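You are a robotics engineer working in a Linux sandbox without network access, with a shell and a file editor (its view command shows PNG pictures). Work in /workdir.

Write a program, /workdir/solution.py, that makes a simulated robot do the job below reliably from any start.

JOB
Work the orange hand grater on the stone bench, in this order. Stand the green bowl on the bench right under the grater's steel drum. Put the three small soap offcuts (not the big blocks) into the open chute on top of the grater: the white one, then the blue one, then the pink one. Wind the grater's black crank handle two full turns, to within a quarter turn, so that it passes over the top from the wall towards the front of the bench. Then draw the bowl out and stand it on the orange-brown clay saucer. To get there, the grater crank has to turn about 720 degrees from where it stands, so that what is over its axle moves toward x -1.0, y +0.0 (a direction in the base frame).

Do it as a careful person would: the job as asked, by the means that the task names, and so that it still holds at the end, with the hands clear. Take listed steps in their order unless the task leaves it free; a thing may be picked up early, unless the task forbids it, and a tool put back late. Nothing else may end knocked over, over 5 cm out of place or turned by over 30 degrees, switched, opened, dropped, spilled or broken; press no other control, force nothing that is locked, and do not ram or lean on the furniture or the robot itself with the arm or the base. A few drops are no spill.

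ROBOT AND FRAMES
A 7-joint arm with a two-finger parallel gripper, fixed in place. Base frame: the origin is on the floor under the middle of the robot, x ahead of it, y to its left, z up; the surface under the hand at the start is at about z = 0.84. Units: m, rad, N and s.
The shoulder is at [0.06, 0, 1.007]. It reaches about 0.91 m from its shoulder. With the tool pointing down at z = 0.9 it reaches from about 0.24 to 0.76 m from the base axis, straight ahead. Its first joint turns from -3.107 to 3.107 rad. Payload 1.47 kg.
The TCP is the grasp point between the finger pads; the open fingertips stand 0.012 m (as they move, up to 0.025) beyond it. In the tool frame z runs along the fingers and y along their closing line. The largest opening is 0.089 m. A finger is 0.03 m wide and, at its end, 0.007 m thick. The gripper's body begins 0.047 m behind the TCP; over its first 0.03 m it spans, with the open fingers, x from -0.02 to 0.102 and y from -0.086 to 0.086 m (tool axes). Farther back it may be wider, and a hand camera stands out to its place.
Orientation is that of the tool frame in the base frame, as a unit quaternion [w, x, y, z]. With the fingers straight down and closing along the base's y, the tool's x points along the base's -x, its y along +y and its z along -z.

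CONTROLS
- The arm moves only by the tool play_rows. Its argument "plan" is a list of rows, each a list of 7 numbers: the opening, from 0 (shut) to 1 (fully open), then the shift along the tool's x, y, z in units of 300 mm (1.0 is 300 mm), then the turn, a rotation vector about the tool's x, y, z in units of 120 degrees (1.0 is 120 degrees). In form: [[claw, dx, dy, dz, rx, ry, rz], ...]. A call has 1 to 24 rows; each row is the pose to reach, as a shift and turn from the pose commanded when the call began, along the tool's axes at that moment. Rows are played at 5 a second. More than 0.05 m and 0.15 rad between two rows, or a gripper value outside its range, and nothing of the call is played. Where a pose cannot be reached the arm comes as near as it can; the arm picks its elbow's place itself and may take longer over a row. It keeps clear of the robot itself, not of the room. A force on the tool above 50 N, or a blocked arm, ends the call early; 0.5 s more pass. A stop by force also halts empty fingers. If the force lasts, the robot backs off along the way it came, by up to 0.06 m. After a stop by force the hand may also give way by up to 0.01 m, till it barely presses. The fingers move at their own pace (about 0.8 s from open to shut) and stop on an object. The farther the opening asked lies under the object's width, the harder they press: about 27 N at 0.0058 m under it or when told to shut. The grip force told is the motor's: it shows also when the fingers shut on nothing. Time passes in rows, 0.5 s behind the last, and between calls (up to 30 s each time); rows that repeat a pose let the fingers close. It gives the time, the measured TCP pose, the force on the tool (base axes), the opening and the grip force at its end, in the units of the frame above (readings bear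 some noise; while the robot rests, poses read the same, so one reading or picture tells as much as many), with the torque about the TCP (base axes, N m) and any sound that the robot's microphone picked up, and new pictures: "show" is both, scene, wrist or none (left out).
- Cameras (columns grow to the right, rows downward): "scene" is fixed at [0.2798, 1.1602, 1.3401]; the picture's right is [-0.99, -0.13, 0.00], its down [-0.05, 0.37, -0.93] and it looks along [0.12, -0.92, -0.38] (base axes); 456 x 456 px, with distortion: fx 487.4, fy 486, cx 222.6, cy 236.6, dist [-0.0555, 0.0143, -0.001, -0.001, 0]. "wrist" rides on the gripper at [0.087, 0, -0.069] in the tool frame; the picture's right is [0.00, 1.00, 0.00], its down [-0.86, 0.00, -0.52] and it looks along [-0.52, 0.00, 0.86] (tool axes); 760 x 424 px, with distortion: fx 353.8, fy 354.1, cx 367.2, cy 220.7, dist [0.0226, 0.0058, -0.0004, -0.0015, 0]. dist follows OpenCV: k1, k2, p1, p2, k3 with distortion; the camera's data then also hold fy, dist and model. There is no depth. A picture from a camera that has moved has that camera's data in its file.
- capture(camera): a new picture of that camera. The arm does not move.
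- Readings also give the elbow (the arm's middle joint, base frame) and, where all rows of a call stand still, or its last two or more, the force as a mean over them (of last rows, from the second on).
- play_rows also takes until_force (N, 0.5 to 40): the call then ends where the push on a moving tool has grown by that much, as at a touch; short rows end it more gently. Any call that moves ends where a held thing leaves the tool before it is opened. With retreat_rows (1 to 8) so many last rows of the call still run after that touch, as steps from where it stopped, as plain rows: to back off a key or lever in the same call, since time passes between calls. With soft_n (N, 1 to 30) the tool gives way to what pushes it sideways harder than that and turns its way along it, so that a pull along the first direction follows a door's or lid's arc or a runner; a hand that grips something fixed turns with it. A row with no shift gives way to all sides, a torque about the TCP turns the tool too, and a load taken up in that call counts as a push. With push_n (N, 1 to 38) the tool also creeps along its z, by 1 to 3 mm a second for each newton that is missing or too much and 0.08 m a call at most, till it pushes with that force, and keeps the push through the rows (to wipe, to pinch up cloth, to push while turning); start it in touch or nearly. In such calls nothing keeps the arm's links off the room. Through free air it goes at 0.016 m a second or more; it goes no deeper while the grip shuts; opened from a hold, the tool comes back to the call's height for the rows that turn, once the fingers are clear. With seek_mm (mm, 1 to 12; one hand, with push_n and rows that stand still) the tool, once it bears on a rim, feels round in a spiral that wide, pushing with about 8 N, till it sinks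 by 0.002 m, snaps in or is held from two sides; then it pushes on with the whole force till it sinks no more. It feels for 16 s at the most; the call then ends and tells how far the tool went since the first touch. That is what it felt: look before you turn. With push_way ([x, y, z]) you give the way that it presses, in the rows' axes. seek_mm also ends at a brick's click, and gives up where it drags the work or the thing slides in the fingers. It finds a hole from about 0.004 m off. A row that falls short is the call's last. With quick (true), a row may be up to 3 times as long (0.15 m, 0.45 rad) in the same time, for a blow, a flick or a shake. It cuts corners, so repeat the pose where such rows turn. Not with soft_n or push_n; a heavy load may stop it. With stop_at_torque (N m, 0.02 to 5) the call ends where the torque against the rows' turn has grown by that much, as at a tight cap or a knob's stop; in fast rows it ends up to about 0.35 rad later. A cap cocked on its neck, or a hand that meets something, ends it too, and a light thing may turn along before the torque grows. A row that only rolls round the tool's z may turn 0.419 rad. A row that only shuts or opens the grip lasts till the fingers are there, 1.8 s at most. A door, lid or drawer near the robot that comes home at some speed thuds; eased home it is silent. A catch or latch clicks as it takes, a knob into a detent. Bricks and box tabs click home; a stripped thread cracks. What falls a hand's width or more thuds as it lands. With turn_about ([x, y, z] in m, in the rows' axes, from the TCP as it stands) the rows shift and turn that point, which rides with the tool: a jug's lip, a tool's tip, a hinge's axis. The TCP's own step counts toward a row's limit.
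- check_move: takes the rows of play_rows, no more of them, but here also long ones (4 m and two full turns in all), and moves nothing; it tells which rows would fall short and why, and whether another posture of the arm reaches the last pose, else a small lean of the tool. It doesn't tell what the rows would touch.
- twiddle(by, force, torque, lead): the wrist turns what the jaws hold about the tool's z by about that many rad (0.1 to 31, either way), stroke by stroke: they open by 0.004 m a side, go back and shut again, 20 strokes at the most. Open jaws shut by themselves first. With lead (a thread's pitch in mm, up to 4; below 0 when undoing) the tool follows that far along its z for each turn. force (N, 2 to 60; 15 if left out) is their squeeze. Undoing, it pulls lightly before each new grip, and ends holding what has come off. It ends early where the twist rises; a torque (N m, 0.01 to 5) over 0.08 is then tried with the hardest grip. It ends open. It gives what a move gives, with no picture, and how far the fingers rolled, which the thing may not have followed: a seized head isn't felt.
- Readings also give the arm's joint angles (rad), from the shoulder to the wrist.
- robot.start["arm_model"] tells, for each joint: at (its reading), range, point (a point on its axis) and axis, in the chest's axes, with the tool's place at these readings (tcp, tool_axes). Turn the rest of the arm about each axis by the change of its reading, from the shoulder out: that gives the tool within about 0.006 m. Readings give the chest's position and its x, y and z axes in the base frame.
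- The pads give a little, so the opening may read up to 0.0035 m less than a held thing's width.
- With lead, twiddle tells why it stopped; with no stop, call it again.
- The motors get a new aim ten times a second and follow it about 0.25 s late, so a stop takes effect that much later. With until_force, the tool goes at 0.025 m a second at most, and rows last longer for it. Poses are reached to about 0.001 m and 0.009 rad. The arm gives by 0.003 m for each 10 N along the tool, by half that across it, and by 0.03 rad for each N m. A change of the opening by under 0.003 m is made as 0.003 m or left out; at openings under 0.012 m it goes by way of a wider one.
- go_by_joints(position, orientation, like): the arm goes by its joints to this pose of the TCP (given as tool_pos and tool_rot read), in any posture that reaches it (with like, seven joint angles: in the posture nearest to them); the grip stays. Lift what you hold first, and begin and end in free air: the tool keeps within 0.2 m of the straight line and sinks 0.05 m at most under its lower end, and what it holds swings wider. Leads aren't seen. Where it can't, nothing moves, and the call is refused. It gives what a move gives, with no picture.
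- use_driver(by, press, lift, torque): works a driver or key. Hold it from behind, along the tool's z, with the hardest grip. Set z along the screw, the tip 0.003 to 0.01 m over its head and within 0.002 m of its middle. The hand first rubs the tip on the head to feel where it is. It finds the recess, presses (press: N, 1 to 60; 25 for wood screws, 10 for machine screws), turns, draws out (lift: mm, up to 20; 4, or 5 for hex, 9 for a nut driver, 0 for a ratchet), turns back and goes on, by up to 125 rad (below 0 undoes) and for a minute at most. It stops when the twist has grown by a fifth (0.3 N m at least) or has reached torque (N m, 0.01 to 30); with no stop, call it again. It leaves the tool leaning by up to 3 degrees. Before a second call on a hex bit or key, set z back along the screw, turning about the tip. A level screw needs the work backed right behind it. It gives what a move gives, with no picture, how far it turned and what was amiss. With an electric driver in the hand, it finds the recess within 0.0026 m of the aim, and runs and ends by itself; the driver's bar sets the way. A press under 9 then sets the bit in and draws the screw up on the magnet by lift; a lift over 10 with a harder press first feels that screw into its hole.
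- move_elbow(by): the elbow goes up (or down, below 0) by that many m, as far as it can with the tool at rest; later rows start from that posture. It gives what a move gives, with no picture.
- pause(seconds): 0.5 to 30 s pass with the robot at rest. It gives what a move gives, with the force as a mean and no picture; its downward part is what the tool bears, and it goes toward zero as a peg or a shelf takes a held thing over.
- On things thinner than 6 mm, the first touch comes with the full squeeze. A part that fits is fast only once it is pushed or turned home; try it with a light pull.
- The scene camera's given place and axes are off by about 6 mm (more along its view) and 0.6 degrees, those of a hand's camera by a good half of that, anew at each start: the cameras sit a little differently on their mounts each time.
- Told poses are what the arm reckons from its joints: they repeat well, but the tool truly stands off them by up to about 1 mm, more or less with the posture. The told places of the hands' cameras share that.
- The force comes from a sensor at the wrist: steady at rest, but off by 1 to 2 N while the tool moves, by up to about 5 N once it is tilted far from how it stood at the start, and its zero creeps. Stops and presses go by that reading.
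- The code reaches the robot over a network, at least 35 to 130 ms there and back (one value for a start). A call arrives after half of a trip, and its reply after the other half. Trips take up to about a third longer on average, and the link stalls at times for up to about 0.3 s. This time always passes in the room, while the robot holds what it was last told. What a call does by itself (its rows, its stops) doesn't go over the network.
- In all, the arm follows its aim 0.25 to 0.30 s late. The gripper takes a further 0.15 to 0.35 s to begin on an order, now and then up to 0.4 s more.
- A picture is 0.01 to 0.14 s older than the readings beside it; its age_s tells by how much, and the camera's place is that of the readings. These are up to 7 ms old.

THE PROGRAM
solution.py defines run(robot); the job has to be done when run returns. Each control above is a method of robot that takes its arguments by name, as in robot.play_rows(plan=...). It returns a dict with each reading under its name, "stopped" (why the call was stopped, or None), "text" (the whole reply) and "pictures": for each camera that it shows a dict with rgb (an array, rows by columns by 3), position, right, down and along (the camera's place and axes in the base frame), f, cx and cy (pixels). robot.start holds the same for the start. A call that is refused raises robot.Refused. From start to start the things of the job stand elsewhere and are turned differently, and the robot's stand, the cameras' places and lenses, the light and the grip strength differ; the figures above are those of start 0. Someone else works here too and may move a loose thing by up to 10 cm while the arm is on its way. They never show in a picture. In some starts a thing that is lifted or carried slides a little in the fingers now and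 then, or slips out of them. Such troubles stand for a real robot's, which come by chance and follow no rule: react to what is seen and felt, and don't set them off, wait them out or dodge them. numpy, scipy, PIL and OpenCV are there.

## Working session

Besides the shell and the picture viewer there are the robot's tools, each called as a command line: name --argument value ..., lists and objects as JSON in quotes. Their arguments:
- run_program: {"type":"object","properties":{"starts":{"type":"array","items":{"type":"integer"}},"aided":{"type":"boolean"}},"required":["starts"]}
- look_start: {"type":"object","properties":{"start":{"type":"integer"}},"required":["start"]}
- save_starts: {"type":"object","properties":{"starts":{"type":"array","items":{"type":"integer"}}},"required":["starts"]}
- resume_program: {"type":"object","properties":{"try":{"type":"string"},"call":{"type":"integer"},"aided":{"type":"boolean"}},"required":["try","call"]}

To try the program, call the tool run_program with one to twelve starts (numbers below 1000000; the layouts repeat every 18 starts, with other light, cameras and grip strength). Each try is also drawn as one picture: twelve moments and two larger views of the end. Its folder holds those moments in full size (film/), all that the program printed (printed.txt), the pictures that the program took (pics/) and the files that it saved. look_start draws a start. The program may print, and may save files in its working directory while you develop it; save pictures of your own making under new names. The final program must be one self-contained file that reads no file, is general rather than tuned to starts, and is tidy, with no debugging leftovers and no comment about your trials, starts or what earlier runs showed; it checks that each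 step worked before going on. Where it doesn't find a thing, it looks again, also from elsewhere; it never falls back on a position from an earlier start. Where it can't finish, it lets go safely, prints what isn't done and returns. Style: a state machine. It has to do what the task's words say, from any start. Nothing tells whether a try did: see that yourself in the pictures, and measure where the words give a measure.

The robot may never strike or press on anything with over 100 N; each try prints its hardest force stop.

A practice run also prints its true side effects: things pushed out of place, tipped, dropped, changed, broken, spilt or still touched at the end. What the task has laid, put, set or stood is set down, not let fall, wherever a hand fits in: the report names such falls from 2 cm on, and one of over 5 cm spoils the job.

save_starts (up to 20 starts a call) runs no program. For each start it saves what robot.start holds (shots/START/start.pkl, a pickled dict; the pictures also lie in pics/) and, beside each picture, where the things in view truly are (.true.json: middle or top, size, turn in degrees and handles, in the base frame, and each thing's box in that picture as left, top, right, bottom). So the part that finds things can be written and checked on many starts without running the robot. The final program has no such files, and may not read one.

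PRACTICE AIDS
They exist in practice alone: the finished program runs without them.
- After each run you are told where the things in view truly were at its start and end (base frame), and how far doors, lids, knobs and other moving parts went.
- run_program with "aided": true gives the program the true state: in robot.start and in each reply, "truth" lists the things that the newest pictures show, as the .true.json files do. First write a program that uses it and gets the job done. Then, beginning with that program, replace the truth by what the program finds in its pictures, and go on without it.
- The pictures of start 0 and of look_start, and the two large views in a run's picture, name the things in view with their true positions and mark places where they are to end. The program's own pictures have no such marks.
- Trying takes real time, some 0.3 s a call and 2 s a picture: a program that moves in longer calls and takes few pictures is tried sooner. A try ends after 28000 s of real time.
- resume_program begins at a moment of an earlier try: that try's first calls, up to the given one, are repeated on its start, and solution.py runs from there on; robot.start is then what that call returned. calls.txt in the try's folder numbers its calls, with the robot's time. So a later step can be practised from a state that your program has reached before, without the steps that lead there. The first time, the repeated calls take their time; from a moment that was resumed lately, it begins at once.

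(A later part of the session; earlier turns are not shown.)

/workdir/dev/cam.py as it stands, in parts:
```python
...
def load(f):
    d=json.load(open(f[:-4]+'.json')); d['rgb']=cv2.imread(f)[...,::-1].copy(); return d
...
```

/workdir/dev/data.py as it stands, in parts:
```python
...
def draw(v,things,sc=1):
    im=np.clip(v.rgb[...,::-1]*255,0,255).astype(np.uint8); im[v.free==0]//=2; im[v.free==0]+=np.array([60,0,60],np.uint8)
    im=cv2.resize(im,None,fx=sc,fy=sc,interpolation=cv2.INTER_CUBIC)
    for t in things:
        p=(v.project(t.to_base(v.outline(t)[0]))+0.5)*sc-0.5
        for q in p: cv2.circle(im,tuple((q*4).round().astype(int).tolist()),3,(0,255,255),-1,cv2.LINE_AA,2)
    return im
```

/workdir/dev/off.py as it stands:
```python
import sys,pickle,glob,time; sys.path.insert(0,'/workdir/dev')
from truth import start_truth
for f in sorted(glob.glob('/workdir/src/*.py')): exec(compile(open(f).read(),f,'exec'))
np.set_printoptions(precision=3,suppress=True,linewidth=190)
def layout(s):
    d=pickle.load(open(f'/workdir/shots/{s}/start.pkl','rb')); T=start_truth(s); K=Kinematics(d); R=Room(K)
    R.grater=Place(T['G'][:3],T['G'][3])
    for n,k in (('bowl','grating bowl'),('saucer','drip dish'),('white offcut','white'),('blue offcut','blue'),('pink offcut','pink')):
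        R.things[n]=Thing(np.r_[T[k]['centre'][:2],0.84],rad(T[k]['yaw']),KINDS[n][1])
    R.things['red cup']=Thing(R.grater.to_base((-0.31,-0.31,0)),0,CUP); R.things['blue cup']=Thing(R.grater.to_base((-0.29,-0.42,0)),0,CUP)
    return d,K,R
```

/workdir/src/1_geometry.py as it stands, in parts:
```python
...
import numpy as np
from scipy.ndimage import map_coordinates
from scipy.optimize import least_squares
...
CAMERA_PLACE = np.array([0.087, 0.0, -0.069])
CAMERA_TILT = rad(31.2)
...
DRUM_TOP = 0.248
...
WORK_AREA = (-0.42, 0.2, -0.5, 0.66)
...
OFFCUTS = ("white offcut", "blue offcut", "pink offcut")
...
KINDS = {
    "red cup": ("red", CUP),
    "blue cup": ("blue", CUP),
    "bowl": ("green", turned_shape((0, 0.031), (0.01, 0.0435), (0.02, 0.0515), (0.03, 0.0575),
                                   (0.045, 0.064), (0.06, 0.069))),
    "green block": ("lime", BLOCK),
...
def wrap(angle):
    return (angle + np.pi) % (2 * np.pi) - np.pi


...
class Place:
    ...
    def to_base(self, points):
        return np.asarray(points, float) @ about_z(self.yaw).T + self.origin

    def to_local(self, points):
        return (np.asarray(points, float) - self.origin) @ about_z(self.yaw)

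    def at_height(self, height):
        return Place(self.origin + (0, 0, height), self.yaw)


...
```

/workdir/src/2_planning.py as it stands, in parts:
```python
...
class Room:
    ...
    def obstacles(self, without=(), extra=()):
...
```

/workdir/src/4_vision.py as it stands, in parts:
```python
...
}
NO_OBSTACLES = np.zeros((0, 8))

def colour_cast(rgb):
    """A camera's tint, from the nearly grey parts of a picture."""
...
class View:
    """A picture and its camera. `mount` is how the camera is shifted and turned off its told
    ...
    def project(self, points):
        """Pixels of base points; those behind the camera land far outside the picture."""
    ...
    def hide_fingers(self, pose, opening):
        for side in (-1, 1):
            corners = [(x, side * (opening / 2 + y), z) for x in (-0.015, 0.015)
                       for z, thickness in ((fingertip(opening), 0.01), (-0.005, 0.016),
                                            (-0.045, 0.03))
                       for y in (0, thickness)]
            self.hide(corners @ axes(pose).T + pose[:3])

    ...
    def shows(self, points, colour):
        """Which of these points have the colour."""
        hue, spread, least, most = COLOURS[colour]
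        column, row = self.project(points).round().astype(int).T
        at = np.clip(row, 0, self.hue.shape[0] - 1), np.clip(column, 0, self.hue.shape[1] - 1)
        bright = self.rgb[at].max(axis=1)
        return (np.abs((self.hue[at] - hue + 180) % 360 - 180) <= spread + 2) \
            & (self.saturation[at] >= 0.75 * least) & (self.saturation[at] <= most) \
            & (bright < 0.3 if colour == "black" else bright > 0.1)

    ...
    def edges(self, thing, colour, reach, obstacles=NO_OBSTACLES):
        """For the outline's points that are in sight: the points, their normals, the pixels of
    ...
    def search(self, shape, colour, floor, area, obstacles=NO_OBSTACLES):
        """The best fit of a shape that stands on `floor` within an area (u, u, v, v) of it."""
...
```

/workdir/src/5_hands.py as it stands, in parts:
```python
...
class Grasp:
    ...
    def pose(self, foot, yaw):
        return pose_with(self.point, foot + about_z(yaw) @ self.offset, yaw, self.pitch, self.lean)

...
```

View /workdir/runs/009_start0/film.png

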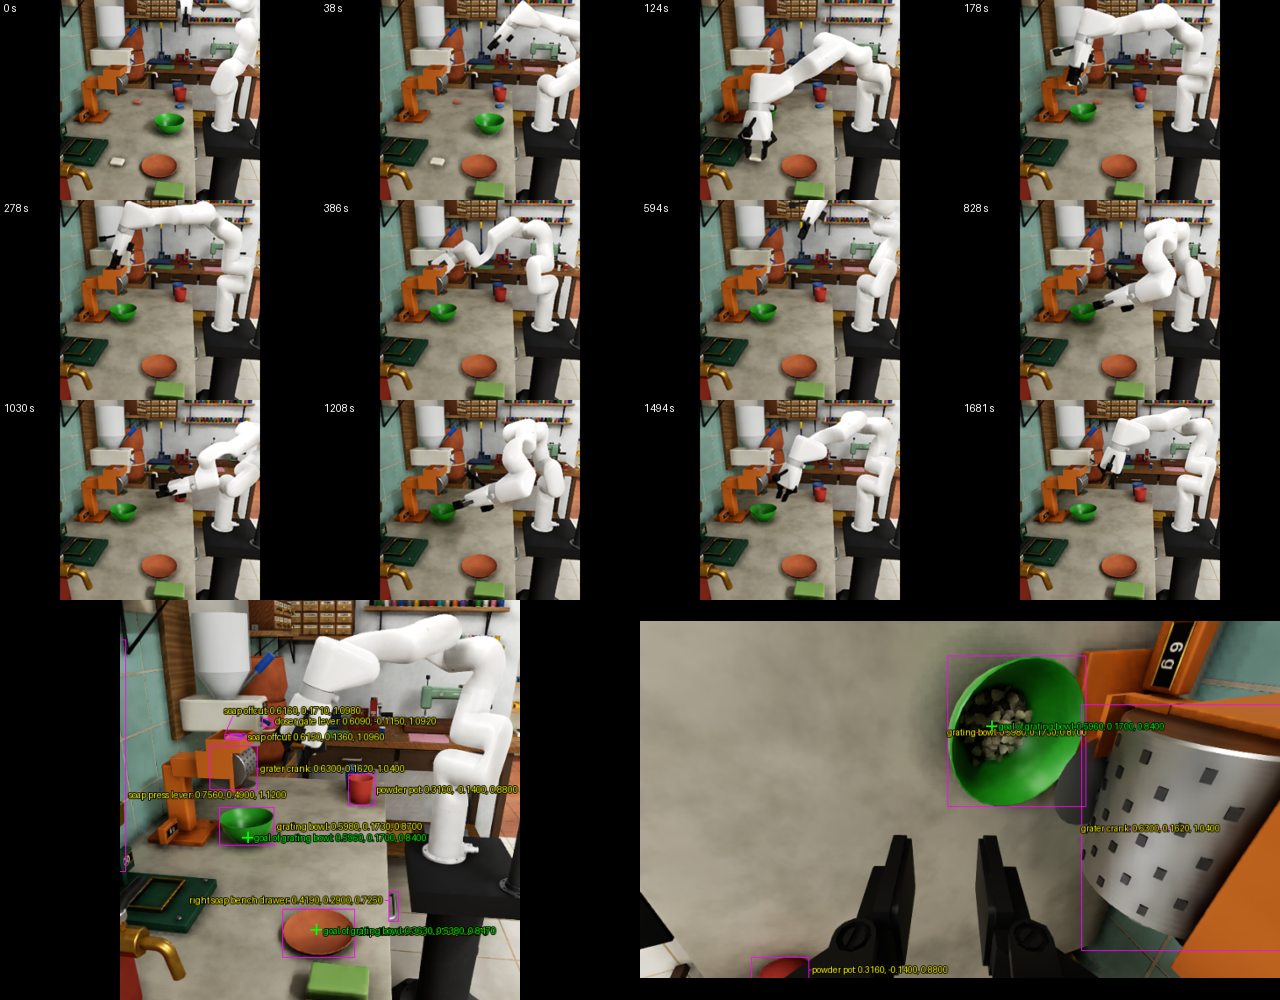

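```bash
cd /workdir; cat dev/data.py dev/cam.py dev/t_things.py dev/mont.py dev/truth.py; ls runs/009_start0/pics | head -70 | tr '\n' ' '
```

```text
exec(open('/workdir/dev/off.py').read())
def views_of(s):
    return pickle.load(open(f'/workdir/runs/005_start{s}/views.pkl','rb'))
def pose_of(d):
    w,x,y,z=d['tool_rot']; turn=Rotation.from_quat([x,y,z,w])*Rotation.from_rotvec([np.pi,0,0]); yaw,lean,pitch=turn.as_euler('ZXY'); return np.r_[d['tool_pos'],yaw,-pitch,lean]
def mkview(d,c,cast,mount=np.zeros(6)):
    v=View(d['pictures'][c],cast,mount)
    if c=='wrist': v.hide_fingers(pose_of(d),d['opening'])
    return v
def draw(v,things,sc=1):
    im=np.clip(v.rgb[...,::-1]*255,0,255).astype(np.uint8); im[v.free==0]//=2; im[v.free==0]+=np.array([60,0,60],np.uint8)
    im=cv2.resize(im,None,fx=sc,fy=sc,interpolation=cv2.INTER_CUBIC)
    for t in things:
        p=(v.project(t.to_base(v.outline(t)[0]))+0.5)*sc-0.5
        for q in p: cv2.circle(im,tuple((q*4).round().astype(int).tolist()),3,(0,255,255),-1,cv2.LINE_AA,2)
    return im
import numpy as np, cv2, json
def load(f):
    d=json.load(open(f[:-4]+'.json')); d['rgb']=cv2.imread(f)[...,::-1].copy(); return d
def KD(c): return np.array([[c['f'],0,c['cx']],[0,c.get('fy',c['f']),c['cy']],[0,0,1.]]),np.array(c.get('dist',[0]*5),float)
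def RC(c):
    R=np.column_stack([c['right'],c['down'],c['along']]); u,_,v=np.linalg.svd(R); return u@v
def ray(c,uv):
    K,D=KD(c); n=cv2.undistortPoints(np.array(uv,float).reshape(-1,1,2),K,D).reshape(-1,2)
    d=np.c_[n,np.ones(len(n))]@RC(c).T; return d/np.linalg.norm(d,axis=1)[:,None]
def proj(c,P):
    K,D=KD(c); Q=(np.array(P,float).reshape(-1,3)-c['position'])@RC(c)
    return cv2.projectPoints(Q,np.zeros(3),np.zeros(3),K,D)[0].reshape(-1,2)
def onz(c,uv,z):
    d=ray(c,uv); p=np.array(c['position']); return p+d*((z-p[2])/d[:,2])[:,None]
def tri(obs):
    A=np.zeros((3,3));b=np.zeros(3)
    for c,uv in obs:
        d=ray(c,uv)[0]; M=np.eye(3)-np.outer(d,d); A+=M; b+=M@c['position']
    P=np.linalg.solve(A,b); return P,[np.round(proj(c,P)[0]-uv,1).tolist() for c,uv in obs]
exec(open('/workdir/dev/data.py').read())
def err(g): return f"{(R.grater.to_local(g.origin)*1000).round(1)} {np.degrees(wrap(g.yaw-R.grater.yaw)):.2f} s={g.score:.2f}"
rec={}
for s in range(18,27):
    _,K,R=layout(s%18); V=views_of(s); st=V[0]
    cast={c:colour_cast(st['pictures'][c]['rgb']) for c in ('scene','wrist')}
    gv=[mkview(d,'wrist',cast['wrist']) for d in V[1:5]]
    g,m=measure_grater(gv,Thing(R.grater.origin+0.005*heading(s),R.grater.yaw+0.05,CHUTE))
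    print(s,err(g)); room=Room(K); room.grater=g; obs=room.obstacles()
    for d in V:
        v=mkview(d,'wrist',cast['wrist'],m); t0=time.time()
        for n,(col,sh) in KINDS.items():
            t=v.search(sh,col,g,WORK_AREA,obs)
            if n in R.things:
                T=R.things[n]; e=t.distance_to(T.origin); ey=0 if sh.is_round else np.degrees(abs(wrap(2*(t.yaw-T.yaw))/2))
                vis=v.sees(T.to_base(v.outline(T)[0]),obs).mean()
                rec.setdefault(n,[]).append((s,d.get('tag','st'),t.score,e,ey,vis))
            else: rec.setdefault(n,[]).append((s,d.get('tag','st'),t.score,*g.to_local(t.origin)[:2],np.degrees(wrap(2*(t.yaw-g.yaw))/2)))
print(time.time()-t0)
for n,r in rec.items():
    if n in R.things:
        ok=[x for x in r if x[3]<0.012 and x[2]>0]; bad=[x for x in r if x[3]>=0.012 and x[2]>0]; miss=[x for x in r if x[5]>0.7 and (x[3]>=0.012 or x[2]<0.6)]
        print(n,len(ok),'score',np.percentile([x[2] for x in ok],[0,10,50]).round(2),'err',np.percentile([x[3]*1000 for x in ok],[50,90,100]).round(1),'yaw',np.percentile([x[4] for x in ok],[50,90,100]).round(1))
        print('   false',[(x[0],x[1],round(float(x[2]),2),round(float(x[3]),3)) for x in sorted(bad,key=lambda x:-x[2])[:5]]); print('   miss',[(x[0],x[1],round(float(x[2]),2),round(float(x[3]),3)) for x in miss[:8]])
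    else: print(n,[(x[0],x[1],*[round(float(y),2) for y in x[2:]]) for x in sorted(r,key=lambda x:-x[2])[:8]])
import sys,cv2,numpy as np
# usage: mont.py out cols scale files...
out=sys.argv[1]; cols=int(sys.argv[2]); sc=float(sys.argv[3]); ims=[]
for f in sys.argv[4:]:
    im=cv2.imread(f); im=cv2.resize(im,None,fx=sc,fy=sc,interpolation=cv2.INTER_AREA if sc<1 else cv2.INTER_CUBIC)
    cv2.putText(im,'/'.join(f.split('/')[-3::2]),(3,14),0,0.45,(0,255,255),1); ims.append(im)
h=max(i.shape[0] for i in ims); w=max(i.shape[1] for i in ims)
ims=[cv2.copyMakeBorder(i,0,h-i.shape[0],0,w-i.shape[1],0) for i in ims]
while len(ims)%cols: ims.append(np.zeros_like(ims[0]))
cv2.imwrite(out,np.vstack([np.hstack(ims[i:i+cols]) for i in range(0,len(ims),cols)]))
import json,numpy as np
def start_truth(s):
    T={}
    for c in('scene','wrist'):
        for t in json.load(open(f'/workdir/shots/{s%18}/pics/000_{c}.true.json'))['things']:
            n=t['name']
            if n=='soap offcut': n={0.016:'white',0.019:'blue',0.022:'pink'}[t['size'][2]]
            T[n]=t
    sp=T['grater bowl spot']; yaw=np.radians(sp['yaw']-90)
    T['G']=np.r_[np.array(sp['top'][:2])+0.03*np.array([np.cos(yaw),np.sin(yaw)]),0.84,yaw]
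    return T
000_scene.json 000_scene.png 000_wrist.json 000_wrist.png 001_scene.json 001_scene.png 002_wrist.json 002_wrist.png 006_wrist.json 006_wrist.png 009_wrist.json 009_wrist.png 011_wrist.json 011_wrist.png 015_wrist.json 015_wrist.png 017_wrist.json 017_wrist.png 020_wrist.json 020_wrist.png 022_wrist.json 022_wrist.png 025_wrist.json 025_wrist.png 030_wrist.json 030_wrist.png 044_wrist.json 044_wrist.png 049_wrist.json 049_wrist.png 050_wrist.json 050_wrist.png 054_wrist.json 054_wrist.png 071_wrist.json 071_wrist.png 084_wrist.json 084_wrist.png 088_wrist.json 088_wrist.png 110_wrist.json 110_wrist.png 116_wrist.json 116_wrist.png 138_wrist.json 138_wrist.png 142_wrist.json 142_wrist.png 156_wrist.json 156_wrist.png 158_wrist.json 158_wrist.png 159_wrist.json 159_wrist.png 161_wrist.json 161_wrist.png 165_wrist.json 165_wrist.png 263_wrist.json 263_wrist.png 265_wrist.json 265_wrist.png 269_wrist.json 269_wrist.png 272_wrist.json 272_wrist.png 274_wrist.json 274_wrist.png 277_wrist.json 277_wrist.png 
```

```bash
cd /workdir; df -h . | tail -1; cat > dev/runlib.py <<'E'
exec(open('/workdir/dev/data.py').read())
import re,json,os
from cam import load
def run_views(rd):
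    """[(n, png, view, truth list)] for the wrist captures of a run"""
    pngs=sorted(glob.glob(f'{rd}/pics/*_wrist.png'),key=lambda f:int(os.path.basename(f).split('_')[0]))
    cast=colour_cast(load(pngs[0])['rgb']); w=0.089; k=0; out=[]; mount=np.zeros(6); state=''
    for line in open(f'{rd}/log.txt'):
        m=re.search(r' w(0\.\d+) F',line)
        if m: w=float(m.group(1))
        if line.startswith('   mount'): mount=np.array(line.split()[1:],float)
        if line.startswith('== '): state=line.split()[1] if line.split()[1] in ('find_grater','inspect_grater','survey','make_room','place_bowl','feed','wind','serve','check_saucer','check_grater') else state
        if 'capture wrist' in line:
            k+=1
            if k>=len(pngs): break
            out.append((int(line.split()[0][1:]),pngs[k],w,mount,cast,state,line))
    return out
def view_of(rec):
    n,f,w,mount,cast,state,line=rec
    c=load(f); v=View(c,cast,mount)
    C=v.told_axes; y=C[:,0]; z=np.cos(CAMERA_TILT)*C[:,2]-np.sin(CAMERA_TILT)*C[:,1]; T=np.column_stack([np.cross(y,z),y,z])
    turn=Rotation.from_matrix(T)*Rotation.from_rotvec([np.pi,0,0]); yaw,lean,pitch=turn.as_euler('ZXY')
    v.pose=np.r_[v.told_place-T@CAMERA_PLACE,yaw,-pitch,lean]
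    v.hide_fingers(v.pose,w); return v
E
cat > dev/t_bowl.py <<'E'
exec(open('/workdir/dev/runlib.py').read())
d,K,R=layout(0); recs=run_views('runs/009_start0'); ims=[]
for r in recs:
    if not(226<=r[0]<=275 or r[0]<60): continue
    v=view_of(r); t=v.search(KINDS['bowl'][1],'green',R.grater,WORK_AREA,R.obstacles(['bowl']))
    print(r[0],r[5],R.grater.to_local(t.origin),round(t.score,2))
    if r[0]>=226: ims.append(cv2.resize(draw(v,[t]),None,fx=0.6,fy=0.6,interpolation=cv2.INTER_AREA))
ims=ims[:12]
cv2.imwrite('dev/o.png',np.vstack([np.hstack(ims[i:i+3]) for i in range(0,12,3)]))
E
python dev/t_bowl.py
```

```text
/dev/vda        252G  1.7G   80G   3% /
2 find_grater [-0.272  0.091  0.   ] 1.0
5 find_grater [0. 0. 0.] 0.0
7 inspect_grater [0. 0. 0.] 0.0
9 inspect_grater [0. 0. 0.] 0.0
12 inspect_grater [0. 0. 0.] 0.0
14 inspect_grater [0. 0. 0.] 0.0
16 survey [-0.269  0.097  0.   ] 0.99
18 survey [0. 0. 0.] 0.0
20 survey [0. 0. 0.] 0.0
24 place_bowl [-0.277  0.097  0.   ] 0.75
35 place_bowl [-0.034  0.003  0.   ] 0.75
39 place_bowl [-0.028  0.005  0.   ] 0.93
40 place_bowl [-0.028  0.005  0.   ] 0.93
43 make_room [0. 0. 0.] 0.0
56 place_bowl [-0.033  0.003  0.   ] 0.78
226 wind [-0.036 -0.     0.   ] 0.12
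228 wind [-0.025  0.004  0.   ] 0.47
232 serve [-0.03   0.003  0.   ] 0.52
235 survey [0. 0. 0.] 0.0
237 survey [0. 0. 0.] 0.0
239 survey [-0.024  0.002  0.   ] 0.59
241 survey [-0.027  0.004  0.   ] 0.76
245 survey [0. 0. 0.] 0.0
249 survey [0. 0. 0.] 0.0
251 survey [0.075 0.308 0.   ] 0.02
253 survey [-0.023  0.002  0.   ] 0.57
256 survey [-0.027  0.004  0.   ] 0.76
258 survey [-0.027  0.006  0.   ] 0.83
262 survey [0. 0. 0.] 0.0
265 survey [0. 0. 0.] 0.0
267 survey [0. 0. 0.] 0.0
269 survey [-0.023  0.002  0.   ] 0.53
271 survey [-0.027  0.004  0.   ] 0.76
274 survey [-0.027  0.006  0.   ] 0.83
```

View /workdir/dev/o.png

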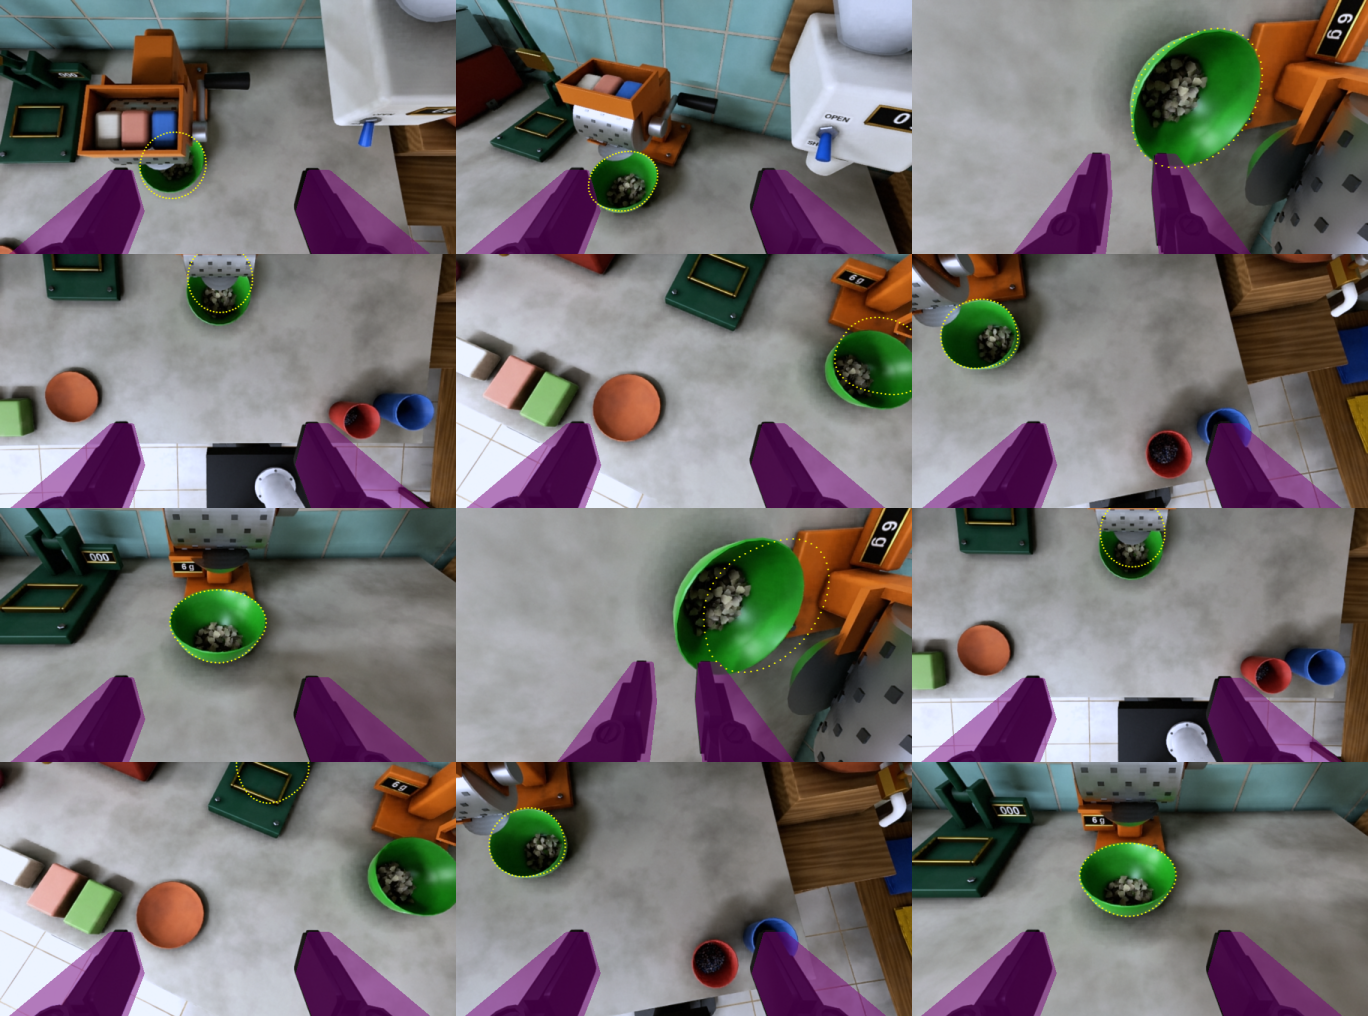

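```bash
cd /workdir; python - <<'E'
p='src/4_vision.py'; s=open(p).read()
s=s.replace('''                feature = np.clip(1 - (off - spread) / 5, 0, 1) \\
                    * np.clip(self.saturation / (least + 0.08), 0, 1)
''','''                feature = np.clip(1 - (off - spread) / 5, 0, 1) \\
                    * np.clip(self.saturation / (least + 0.08), 0, 1)
            if colour in VESSEL_COLOURS:
                feature = np.maximum(feature, binary_erosion(binary_fill_holes(feature > 0.5)))
''')
s=s.replace('''        bright = self.rgb[at].max(axis=1)
''','''        if colour in VESSEL_COLOURS:
            return self.feature(colour)[at] > 0.7
        bright = self.rgb[at].max(axis=1)
''')
s=s.replace('''NO_OBSTACLES = np''','''VESSEL_COLOURS = ("green", "red")  # what these enclose, such as flakes, counts with them
NO_OBSTACLES = np''')
open(p,'w').write(s)
p='src/1_geometry.py'; s=open(p).read()
s=s.replace('from scipy.ndimage import map_coordinates','from scipy.ndimage import binary_erosion, binary_fill_holes, map_coordinates')
open(p,'w').write(s)
E
python dev/t_bowl.py
cat > dev/t_bowl2.py <<'E'
exec(open('/workdir/dev/runlib.py').read())
d,K,R=layout(0); recs={r[0]:r for r in run_views('runs/009_start0')}; ims=[]
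for n in (24,232,241,258):
    v=view_of(recs[n]); t=v.search(KINDS['bowl'][1],'green',R.grater,WORK_AREA,R.obstacles(['bowl']))
    pts,nr,found,steps=v.edges(t,'green',0.005)
    off=((found-v.project(t.to_base(pts)))*nr).sum(1)*np.linalg.norm(t.to_base(pts)-v.told_place,axis=1)/v.focal[0]
    print(n,t.score); print(np.c_[pts[:,2]*1000,off*1000].round(1).T)
E
python dev/t_bowl2.py
```

```text
2 find_grater [-0.272  0.091  0.   ] 1.0
5 find_grater [0. 0. 0.] 0.0
7 inspect_grater [0. 0. 0.] 0.0
9 inspect_grater [0. 0. 0.] 0.0
12 inspect_grater [0. 0. 0.] 0.0
14 inspect_grater [0. 0. 0.] 0.0
16 survey [-0.269  0.097  0.   ] 1.0
18 survey [0. 0. 0.] 0.0
20 survey [0. 0. 0.] 0.0
24 place_bowl [-0.278  0.097  0.   ] 0.99
35 place_bowl [-0.033  0.003  0.   ] 0.9
39 place_bowl [-0.029  0.005  0.   ] 1.0
40 place_bowl [-0.028  0.005  0.   ] 1.0
43 make_room [0. 0. 0.] 0.0
56 place_bowl [-0.033  0.003  0.   ] 0.99
226 wind [-0.036 -0.     0.   ] 0.14
228 wind [-0.026  0.003  0.   ] 0.78
232 serve [-0.033  0.003  0.   ] 0.93
235 survey [0. 0. 0.] 0.0
237 survey [-0.032  0.01   0.   ] 0.9
239 survey [-0.026 -0.001  0.   ] 0.89
241 survey [-0.027  0.004  0.   ] 1.0
245 survey [-0.032  0.003  0.   ] 0.93
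249 survey [-0.027  0.003  0.   ] 0.55
251 survey [-0.031  0.009  0.   ] 0.91
253 survey [-0.026 -0.001  0.   ] 0.91
256 survey [-0.028  0.004  0.   ] 1.0
258 survey [-0.027  0.006  0.   ] 1.0
262 survey [-0.033  0.003  0.   ] 0.93
265 survey [0. 0. 0.] 0.0
267 survey [-0.032  0.009  0.   ] 0.91
269 survey [-0.027 -0.001  0.   ] 0.88
271 survey [-0.028  0.004  0.   ] 1.0
274 survey [-0.027  0.006  0.   ] 1.0
24 0.9863636598803779
[[60.  60.  60.  60.  60.  60.  60.  60.  60.  60.  60.  60.  60.  60.  60.  60.  60.  60.  60.  60.  60.  60.  60.  60.  60.  60.  60.  60.  57.1 45.  45.  45.  32.7 30.  30.  30.  30.
  30.  45.  45.  45.  46.9 58.7 60.  60.  60.  60.  60.  60.  60.  60.  60.  60.  60.  60.  60.  60.  60.  60. ]
 [ 0.3  0.  -0.3 -0.3  0.   0.  -0.3 -0.3 -0.3  0.  -0.6 -0.3 -0.3 -0.3 -0.6 -0.6 -1.2 -0.9 -1.5 -2.1 -2.3 -2.  -1.9 -1.9 -1.8 -1.6 -1.3 -1.1 -0.9 -0.5 -0.5  0.   0.2  0.5  0.7  0.2  0.7
   1.   0.9  0.7  0.2  0.2 -0.2 -0.2 -0.7 -0.7 -0.2 -0.9 -0.7 -0.5 -0.7  0.  -0.5  0.3 -0.3  0.  -0.3  0.  -0.3]]
232 0.9347798387191513
[[60.  60.  60.  60.  60.  60.  60.  60.  60.  60.  60.  60.  60.  60.  60.  60.  60.  60.  60.  60.  60.  60.  60.  60.  60.  60.  60.  52.4 45.  42.6 30.  30.  30.  30.  30.  30.  30.
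  30.  45.  45.  45.  45.  54.9 60.  60.  60.  60.  60.  60.  60.  60.  60.  60.  60.  60.  60.  60.  60.  60. ]
 [-0.3  0.  -0.3 -0.3 -0.6 -0.3  1.  -0.6  0.6  0.6  0.3  0.   0.  -0.3 -0.3 -0.6 -0.9 -1.2 -2.4 -2.8 -2.3 -2.7 -2.1 -2.3 -2.  -1.8 -1.5 -1.1 -0.7 -0.5  0.   0.   0.5  0.7  0.7  1.7  1.5
   1.7  1.8  1.6  1.4  0.7  0.2 -0.4 -0.9 -0.5 -0.9 -0.7 -0.5 -0.5  0.  -0.3  0.5 -0.8 -0.6 -0.8 -0.6 -0.6  0. ]]
241 1.0000000238418578
[[60.  60.  60.  60.  60.  52.2 45.  45.  35.9 30.  30.  28.8 20.  20.  20.  20.  20.  20.  20.  20.  20.  25.9 30.  30.  33.8 43.1 45.  50.  58.1 60.  60.  60.  60.  60.  60.  60.  60.
  60.  60.  60.  60.  60.  60.  60.  60.  60.  60.  60.  60.  60.  60.  60.  60.  60.  60.  60.  60.  60.  60.  60.  60.  60.  60.  60. ]
 [ 0.3 -0.3 -0.3 -0.3 -0.5  0.   0.8  1.3  0.5  0.3  0.8  0.5  0.5  0.  -0.3 -0.3 -0.5  0.5  0.5  0.8  0.8  1.1  1.6  1.6  1.6  1.8  1.1  0.3 -0.3 -0.5 -0.5  0.   0.   0.6  0.3  0.9  0.9
   0.9  1.5  1.5  0.3  0.   0.3  0.   0.6  0.6  0.3  0.6  0.6  0.6  0.3  1.   0.3  0.3  1.3  1.6  0.3  0.3  1.8  1.5  1.5  1.2  0.6  0.3]]
258 1.0000000238418578
[[60.  60.  60.  60.  60.  60.  54.4 47.2 45.  41.1 32.7 30.  24.8 20.  20.  20.  20.  13.7 10.  10.  16.  20.  20.  20.  20.  30.  30.1 40.  45.  48.8 57.5 60.  60.  60.  60.  60.  60.
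  60.  60.  60.  60.  60.  60.  60.  60.  60.  60.  60.  60.  60.  60.  60.  60.  60.  60.  60.  60.  60.  60.  60.  60.  60.  60.  60. ]
 [-0.9 -0.3 -0.8 -0.8 -0.8 -0.8 -0.8  0.   0.5  1.6  1.4  1.1  1.4  1.1  0.  -0.3  0.3  0.   0.6  0.6  0.6  0.8  0.6  0.6  1.4  1.6  2.2  1.6  1.6  0.5 -0.3  0.   0.   0.6 -1.1 -0.6 -0.6
  -0.6 -0.3  0.   0.   0.   1.6  0.3  1.   1.9  2.2  1.6  1.9  2.3  1.9  1.9  1.6  1.6  1.6  1.6  1.3  1.6  0.9  0.9  0.3  0.3  0.3 -0.3]]
```

```bash
cd /workdir; grep -n "capture\|== drop\|== push" runs/009_start0/log.txt | sed -n 14,30p | cut -c1-170; cat > dev/t_chute.py <<'E'
exec(open('/workdir/dev/runlib.py').read())
d,K,R=layout(0); recs=run_views('runs/009_start0'); ims=[]
feed=[r for r in recs if 56<r[0]<135]
for r in feed:
    v=view_of(r); ts=[]
    if R.grater.to_local(v.pose[:3])[2]<0.25: continue
    for n in OFFCUTS:
        t=v.search(KINDS[n][1],KINDS[n][0],R.grater.at_height(DRUM_TOP),(-0.03,0.03,-0.05,0.05))
        print(r[0],n,R.grater.to_local(t.origin),round(np.degrees(wrap(2*(t.yaw-R.grater.yaw))/2)),round(t.score,2)); ts+=[t] if t.score>0 else []
    ims.append(draw(v,ts))
ims=(ims+ims)[:4]
cv2.imwrite('dev/o.png',np.vstack([np.hstack(ims[i:i+2]) for i in range(0,4,2)]))
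E
python dev/t_chute.py
```

```text
83:#40 capture wrist bowl[-0.031  0.003  0.03 ]t0 white[-0.113  0.366  0.008]t0 blue[-0.311 -0.198  0.009]t0 pink[-0.048 -0.222  0.011]t0 saucer[-0.268  0.366  0.007]t0 c
99:#43 capture wrist bowl[-0.031  0.003  0.03 ]t0 white[-0.113  0.366  0.008]t0 blue[-0.311 -0.198  0.009]t0 pink[-0.048 -0.222  0.011]t0 saucer[-0.268  0.366  0.007]t0 c
129:#56 capture wrist bowl[-0.031  0.003  0.03 ]t0 white[-0.171  0.22   0.008]t0 blue[-0.311 -0.198  0.009]t0 pink[-0.048 -0.222  0.011]t0 saucer[-0.268  0.366  0.007]t0 
147:#67 capture wrist bowl[-0.03   0.003  0.03 ]t0 white[-0.171  0.22   0.008]t0 blue[-0.311 -0.198  0.009]t0 pink[-0.048 -0.222  0.011]t0 saucer[-0.268  0.366  0.007]t0 
157:#70 capture wrist bowl[-0.03   0.003  0.03 ]t0 white[-0.171  0.22   0.008]t0 blue[-0.311 -0.198  0.009]t0 pink[-0.048 -0.222  0.011]t0 saucer[-0.268  0.366  0.007]t0 
163:== drop_in_chute 0.015
172:== push_to_wall 1 0.3839724354387525
180:#89 capture wrist bowl[-0.03   0.003  0.03 ]t0 white[0.008 0.037 0.255]t9 blue[-0.311 -0.198  0.009]t0 pink[-0.048 -0.222  0.011]t0 saucer[-0.268  0.366  0.007]t0 cra
190:#94 capture wrist bowl[-0.03   0.003  0.03 ]t0 white[0.008 0.037 0.255]t9 blue[-0.311 -0.198  0.009]t0 pink[-0.048 -0.222  0.011]t0 saucer[-0.268  0.366  0.007]t0 cra
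196:== drop_in_chute -0.015
205:== push_to_wall -1 0.3839724354387525
213:#113 capture wrist bowl[-0.03   0.003  0.03 ]t0 white[0.008 0.037 0.255]t9 blue[ 0.008 -0.035  0.256]t9 pink[-0.048 -0.222  0.011]t0 saucer[-0.268  0.366  0.007]t0 cr
221:#116 capture wrist bowl[-0.03   0.003  0.03 ]t0 white[0.008 0.037 0.255]t9 blue[ 0.008 -0.035  0.256]t9 pink[-0.048 -0.222  0.011]t0 saucer[-0.268  0.366  0.007]t0 cr
227:== drop_in_chute 0.0
237:#129 capture wrist bowl[-0.03   0.003  0.03 ]t0 white[0.008 0.037 0.255]t9 blue[ 0.008 -0.035  0.256]t9 pink[-0.005  0.001  0.259]t9 saucer[-0.268  0.366  0.007]t0 cr
240:#131 capture wrist bowl[-0.03   0.003  0.03 ]t0 white[0.008 0.037 0.255]t9 blue[ 0.008 -0.035  0.256]t9 pink[-0.005  0.001  0.259]t9 saucer[-0.268  0.366  0.007]t0 cr
242:#132 capture wrist bowl[-0.03   0.003  0.03 ]t0 white[0.008 0.037 0.255]t9 blue[ 0.008 -0.035  0.256]t9 pink[-0.005  0.001  0.259]t9 saucer[-0.268  0.366  0.007]t0 cr
89 white offcut [-0.003 -0.014  0.248] 48 0.51
89 blue offcut [0.    0.    0.248] 0 0.0
89 pink offcut [-0.005 -0.047  0.248] -45 0.15
113 white offcut [-0.005 -0.004  0.248] 1 0.52
113 blue offcut [ 0.01  -0.035  0.248] -6 0.35
113 pink offcut [-0.018 -0.005  0.248] 45 0.15
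129 white offcut [-0.006 -0.033  0.248] -5 0.26
129 blue offcut [ 0.009 -0.032  0.248] 5 0.38
129 pink offcut [0.001 0.004 0.248] 8 0.59
134 white offcut [0.007 0.023 0.248] -90 0.38
134 blue offcut [ 0.013 -0.031  0.248] 3 0.35
134 pink offcut [-0.014  0.003  0.248] 0 0.27
```

View /workdir/dev/o.png

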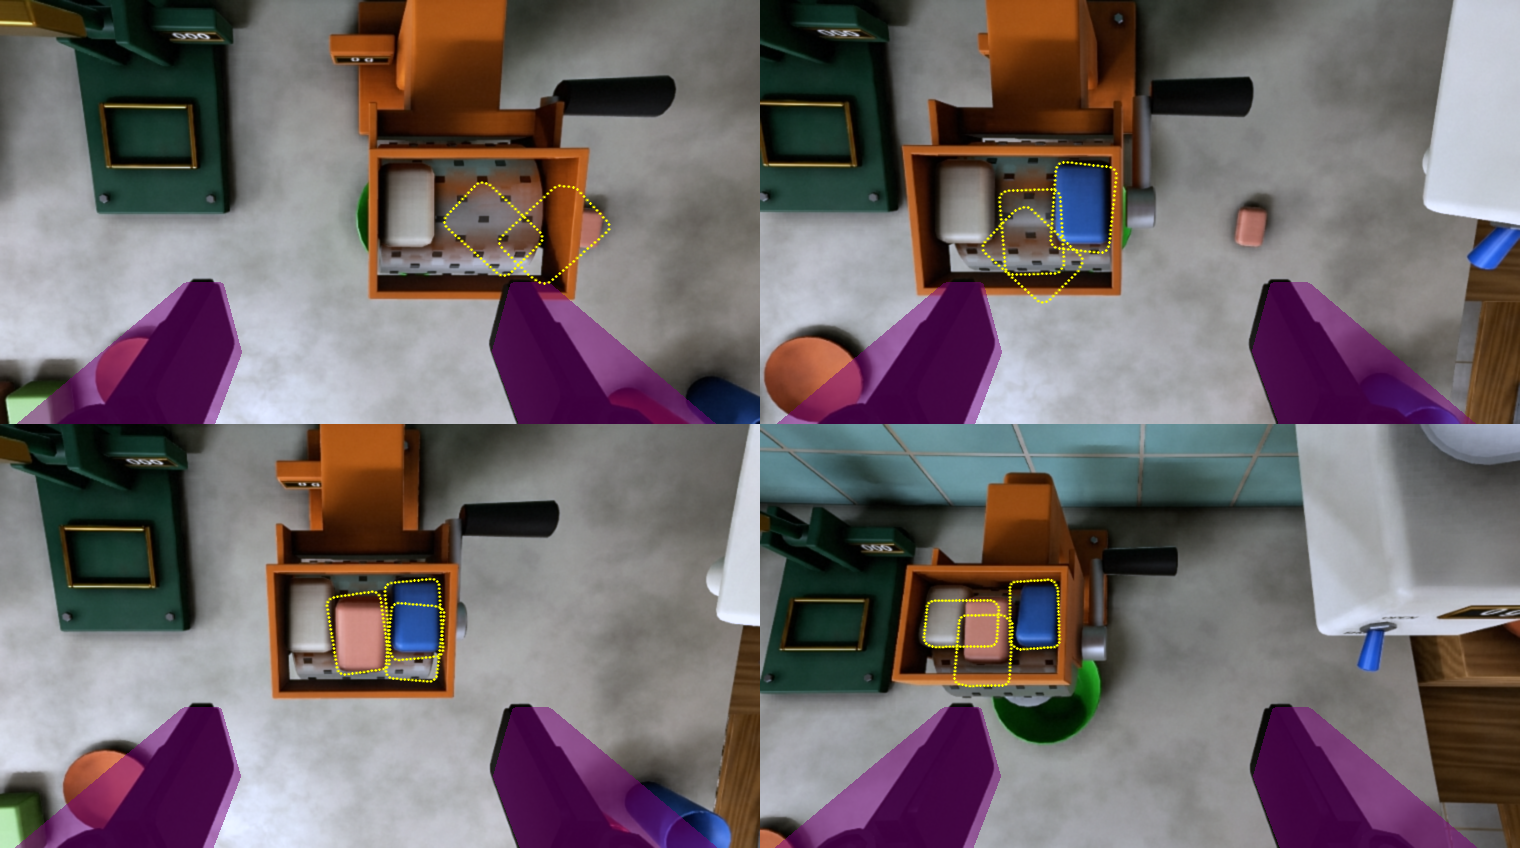

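```bash
cd /workdir; sed -n 60,182p runs/009_start0/log.txt | grep -v capture | cut -c1-170 | sed 's/ F\[[^]]*\]//'; cat runs/009_start0/printed.txt | head -3
```

```text
   see pink offcut [-0.051 -0.219  0.   ] yaw -4 s0.95 h0.022 err 4.0
   see blue offcut [-0.312 -0.196  0.   ] yaw 42 s0.75 h0.019 err 2.6
#25 t50 n2 [ -0.362   0.094   0.106  90.      0.    -19.   ] w0.0269 q[ 0.96 -0.57  0.11  2.68 -0.3   0.88 -0.34]   
#26 t53 n12 [ -0.347   0.095   0.064  90.     -0.    -19.   ] w0.0269 q[ 0.9  -0.46  0.11  2.73 -0.36  0.72 -0.3 ] 6.0  
#27 t55 n2 [ -0.347   0.095   0.064  90.     -0.    -19.   ] w0.0058 q[ 0.9  -0.46  0.11  2.73 -0.36  0.72 -0.31]   
#28 t56 n2 [ -0.348   0.095   0.084  90.      0.    -19.   ] w0.0058 q[ 0.92 -0.5   0.1   2.71 -0.34  0.78 -0.32]   
== choose
   visit [ -0.101   0.001   0.064  90.      0.    -19.   ] open 0.027 door [-0.161  0.001  0.084] 0.1s
== travel
#29 t58 n9 [ -0.16   -0.      0.083  90.      0.    -19.   ] w0.0058 q[ 0.75 -0.22 -0.31  2.5  -0.39  0.58 -0.83]   
== set_down
#30 t61 n12 [ -0.102   0.001   0.075  90.      0.    -19.   ] w0.0058 q[ 0.74 -0.03 -0.36  2.34 -0.26  0.54 -0.96] 6.0  
#31 t64 n12 [ -0.101   0.001   0.063  90.     -0.    -19.   ] w0.0058 q[ 0.74  0.   -0.36  2.35 -0.26  0.5  -0.96] 3.0 stopped in row 9: the force on th
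#32 t65 n2 [ -0.102   0.001   0.063  90.     -0.    -19.   ] w0.0269 q[ 0.74  0.   -0.36  2.35 -0.26  0.5  -0.96]   
#33 t66 n4 [ -0.111   0.001   0.091  90.      0.    -19.   ] w0.0269 q[ 0.74 -0.09 -0.34  2.34 -0.29  0.59 -0.95]   
#34 t68 n2 [ -0.131   0.001   0.149  90.     -0.    -19.   ] w0.0269 q[ 0.74 -0.22 -0.3   2.3  -0.3   0.78 -0.93]   
== bowl_is_placed 0.01
   see pink offcut [-0.047 -0.224  0.   ] yaw -33 s0.68 h0.022 err 2.6
#36 t74 n20 [-0.162  0.     0.165 18.    60.    -4.   ] w0.0269 q[ 0.14 -0.43  0.42  2.93  0.32 -0.43 -0.09]   
#37 t76 n8 [-0.217  0.001  0.172  0.    77.    -0.   ] w0.0269 q[ 0.14 -0.07  0.98  2.88  1.22 -1.17 -0.27]   
#38 t78 n2 [-0.217  0.001  0.172  0.    77.    -0.   ] w0.0890 q[ 0.14 -0.07  0.98  2.88  1.22 -1.17 -0.27]   
   see bowl [-0.032  0.003  0.   ] yaw 0 s0.93 h0.06 err 0.7
   see pink offcut [-0.048 -0.219  0.   ] yaw -5 s1.00 h0.022 err 2.5
== feed
== pick white offcut
== choose
!! pick OutOfReach("the hand doesn't fit round the white offcut")
== make_room
== choose
== shift_offcut white offcut
== pick white offcut
== choose
   visit [-0.111  0.364  0.03  87.    22.     0.   ] open 0.074 door [-0.111  0.364  0.05 ] 6.6s
#41 t110 n2 [-0.217  0.001  0.172 -0.    77.    -0.   ] w0.0736 q[ 0.14 -0.07  0.98  2.88  1.22 -1.17 -0.27]   
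== travel
#42 t115 n23 [-0.111  0.33   0.114 87.    22.     0.   ] w0.0739 q[ 1.12  0.58 -0.5   1.44  0.66  0.99 -1.09]   
   see white offcut [-0.111  0.366  0.   ] yaw -3 s1.00 h0.016 err 1.5
   see saucer [-0.263  0.367  0.   ] yaw 1 s0.89 h0.013 err 5.1
#44 t117 n2 [-0.112  0.347  0.072 87.    22.    -0.   ] w0.0736 q[ 1.11  0.66 -0.46  1.43  0.69  0.92 -1.12]   
#45 t120 n12 [-0.112  0.363  0.03  87.    22.     0.   ] w0.0736 q[ 1.12  0.76 -0.46  1.39  0.74  0.87 -1.12] 6.0  
#46 t123 n2 [-0.111  0.363  0.03  87.    22.    -0.   ] w0.0499 q[ 1.12  0.76 -0.45  1.39  0.74  0.86 -1.12]   
#47 t124 n2 [-0.111  0.363  0.049 87.    22.    -0.   ] w0.0499 q[ 1.12  0.73 -0.46  1.38  0.73  0.9  -1.12]   
== put_aside
== choose
   visit [-0.17   0.218  0.03  87.    22.     0.   ] open 0.074 door [-0.17   0.218  0.05 ] 0.1s
== travel
#48 t126 n7 [-0.172  0.218  0.05  87.    22.    -0.   ] w0.0499 q[ 1.22  0.26 -0.54  2.07  0.67  0.68 -1.3 ]   
== set_down
#49 t127 n3 [-0.169  0.217  0.039 87.    22.    -0.   ] w0.0499 q[ 1.2   0.29 -0.52  2.07  0.7   0.67 -1.33] 6.0  
#50 t129 n11 [-0.17   0.217  0.03  87.    22.    -0.   ] w0.0499 q[ 1.19  0.3  -0.51  2.07  0.73  0.65 -1.35] 3.0 stopped in row 7: the force on the too
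#51 t131 n2 [-0.17   0.217  0.03  87.    22.    -0.   ] w0.0739 q[ 1.19  0.3  -0.51  2.07  0.73  0.65 -1.35]   
#52 t132 n3 [-0.17   0.206  0.057 87.    22.    -0.   ] w0.0739 q[ 1.2   0.23 -0.54  2.09  0.64  0.69 -1.3 ]   
#53 t134 n2 [-0.172  0.185  0.113 87.    22.     0.   ] w0.0739 q[ 1.19  0.08 -0.57  2.08  0.49  0.8  -1.19]   
== choose
   visit [  -0.307   -0.195    0.031 -139.      22.       0.   ] open 0.058 door [-0.307 -0.195  0.051] 0.2s
== choose
   visit [-0.051 -0.219  0.037 -5.    22.     0.   ] open 0.058 door [-0.051 -0.219  0.057] 0.2s
== place_bowl
== pick_bowl
== pick bowl
== choose
   visit [ -0.103   0.003   0.064  90.      0.    -19.   ] open 0.027 door [-0.163  0.003  0.084] 0.1s
#54 t137 n2 [-0.172  0.184  0.113 87.    22.     0.   ] w0.0269 q[ 1.19  0.08 -0.57  2.09  0.49  0.8  -1.19]   
== travel
#55 t139 n6 [ -0.132   0.002   0.149  90.     -0.    -19.   ] w0.0269 q[ 1.04 -0.26 -0.58  2.3  -0.41  0.8  -0.86]   
   see bowl [-0.031  0.003  0.   ] yaw -0 s0.69 h0.06 err 0.4
   see pink offcut [-0.047 -0.223  0.   ] yaw -21 s0.73 h0.022 err 1.8
#57 t141 n2 [ -0.117   0.002   0.106  90.     -0.    -19.   ] w0.0269 q[ 1.04 -0.14 -0.62  2.33 -0.36  0.65 -0.9 ]   
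#58 t144 n12 [ -0.102   0.003   0.064  90.     -0.    -19.   ] w0.0269 q[ 1.03  0.   -0.64  2.34 -0.26  0.5  -0.97] 6.0  
#59 t146 n2 [ -0.102   0.003   0.064  90.     -0.    -19.   ] w0.0051 q[ 1.03  0.   -0.64  2.34 -0.26  0.51 -0.97]   
#60 t148 n7 [ -0.162   0.003   0.084  90.      0.    -19.   ] w0.0051 q[ 0.99 -0.25 -0.54  2.49 -0.48  0.61 -0.74]   
== choose
   visit [ -0.101   0.001   0.064  90.      0.    -19.   ] open 0.027 door [-0.161  0.001  0.084] 0.1s
== travel
#61 t149 n1 [ -0.162   0.001   0.084  90.      0.    -19.   ] w0.0051 q[ 0.99 -0.25 -0.55  2.49 -0.48  0.61 -0.75]   
== set_down
#62 t152 n13 [ -0.101   0.001   0.075  90.      0.    -19.   ] w0.0051 q[ 1.   -0.03 -0.62  2.33 -0.28  0.54 -0.96] 6.0  
#63 t154 n12 [ -0.101   0.001   0.062  90.      0.    -19.   ] w0.0051 q[ 1.    0.   -0.62  2.35 -0.26  0.5  -0.96] 3.0 stopped in row 9: the force on t
#64 t156 n2 [ -0.101   0.001   0.062  90.      0.    -19.   ] w0.0269 q[ 1.    0.   -0.62  2.35 -0.26  0.5  -0.96]   
#65 t157 n4 [ -0.111   0.001   0.091  90.      0.    -19.   ] w0.0269 q[ 1.   -0.09 -0.6   2.34 -0.33  0.59 -0.92]   
#66 t158 n2 [ -0.132  -0.      0.149  90.      0.    -19.   ] w0.0269 q[ 0.98 -0.26 -0.53  2.3  -0.39  0.79 -0.87]   
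== bowl_is_placed 0.01
   see bowl [-0.03   0.003  0.   ] yaw -0 s0.69 h0.06 err 0.7
   see pink offcut [-0.047 -0.224  0.   ] yaw -26 s0.71 h0.022 err 2.2
== feed
== pick white offcut
== choose
   visit [ -0.167   0.22    0.031 177.     22.      0.   ] open 0.058 door [-0.167  0.22   0.051] 0.1s
== travel
#68 t164 n18 [ -0.134   0.22    0.113 178.     22.      0.   ] w0.0269 q[ 0.89  0.76 -0.48  1.04  0.51  1.74 -2.61]   
#69 t165 n2 [ -0.133   0.219   0.113 178.     22.      0.   ] w0.0579 q[ 0.89  0.76 -0.48  1.04  0.52  1.74 -2.61]   
   see white offcut [-0.17  0.22  0.  ] yaw -3 s0.97 h0.016 err 1.2
#71 t167 n2 [ -0.15    0.218   0.074 177.     22.      0.   ] w0.0579 q[ 0.97  0.71 -0.5   1.24  0.52  1.61 -2.64]   
#72 t170 n12 [ -0.167   0.22    0.031 177.     22.     -0.   ] w0.0579 q[ 1.01  0.69 -0.48  1.41  0.53  1.46 -2.66] 6.0  
#73 t172 n2 [ -0.167   0.22    0.031 177.     22.     -0.   ] w0.0339 q[ 1.01  0.69 -0.48  1.41  0.53  1.46 -2.66]   
#74 t173 n2 [ -0.166   0.218   0.051 177.     22.     -0.   ] w0.0339 q[ 1.    0.66 -0.48  1.38  0.51  1.5  -2.65]   
== drop_in_chute 0.015
== travel
#75 t178 n24 [-0.04   0.149  0.264 40.    22.    -0.   ] w0.0339 q[ 1.4   0.34 -1.07  1.53  0.44  1.1  -0.41]   
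#76 t181 n7 [-0.003  0.13   0.326 -0.    22.     0.   ] w0.0339 q[ 1.26  0.59 -1.18  1.11  0.45  1.37  0.27]   
#77 t182 n6 [-0.004  0.015  0.326 -0.    22.     0.   ] w0.0339 q[ 1.41  0.38 -1.34  1.42  0.32  1.25  0.13]   
#78 t184 n2 [-0.002  0.015  0.319 -0.    22.    -0.   ] w0.0339 q[ 1.42  0.38 -1.34  1.44  0.32  1.23  0.13] 3.0  
#79 t189 n22 [-0.004  0.015  0.28  -0.    22.    -0.   ] w0.0339 q[ 1.5   0.37 -1.37  1.58  0.31  1.11  0.13] 3.0 stopped in row 22: the force on the to
#80 t190 n2 [-0.004  0.015  0.28   0.    22.    -0.   ] w0.0400 q[ 1.5   0.37 -1.37  1.58  0.31  1.11  0.12]   
#81 t192 n6 [-0.004  0.015  0.331  0.    22.    -0.   ] w0.0400 q[ 1.4   0.38 -1.32  1.4   0.32  1.26  0.13]   
== push_to_wall 1 0.3839724354387525
#82 t194 n2 [-0.004  0.015  0.331  0.    22.    -0.   ] w0.0883 q[ 1.4   0.38 -1.32  1.4   0.32  1.26  0.13]   
#83 t195 n1 [ 0.002  0.037  0.3   -0.    22.     0.   ] w0.0883 q[ 1.41  0.41 -1.3   1.46  0.34  1.18  0.16]   
#84 t199 n16 [ 0.002  0.036  0.269 -0.    22.    -0.   ] w0.0883 q[ 1.44  0.43 -1.32  1.55  0.36  1.11  0.14] 3.0  
#85 t204 n22 [ 0.001  0.064  0.27   0.    22.    -0.   ] w0.0890 q[ 1.42  0.46 -1.27  1.5   0.37  1.13  0.18] 3.0 stopped in row 22: the force on the to
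#86 t205 n1 [ 0.001  0.061  0.27   0.    22.     0.   ] w0.0883 q[ 1.43  0.45 -1.27  1.5   0.37  1.13  0.17]   
#87 t206 n3 [ 0.001  0.062  0.31   0.    22.     0.   ] w0.0883 q[ 1.36  0.46 -1.25  1.36  0.36  1.25  0.18]   
#88 t207 n2 [-0.021  0.061  0.365  0.    22.     0.   ] w0.0883 q[ 1.35  0.41 -1.25  1.22  0.32  1.4   0.21]   
== feed
== pick blue offcut
serve: the bowl isn't where it was seen
serve: the bowl isn't where it was seen
serve: the bowl isn't where it was seen
```

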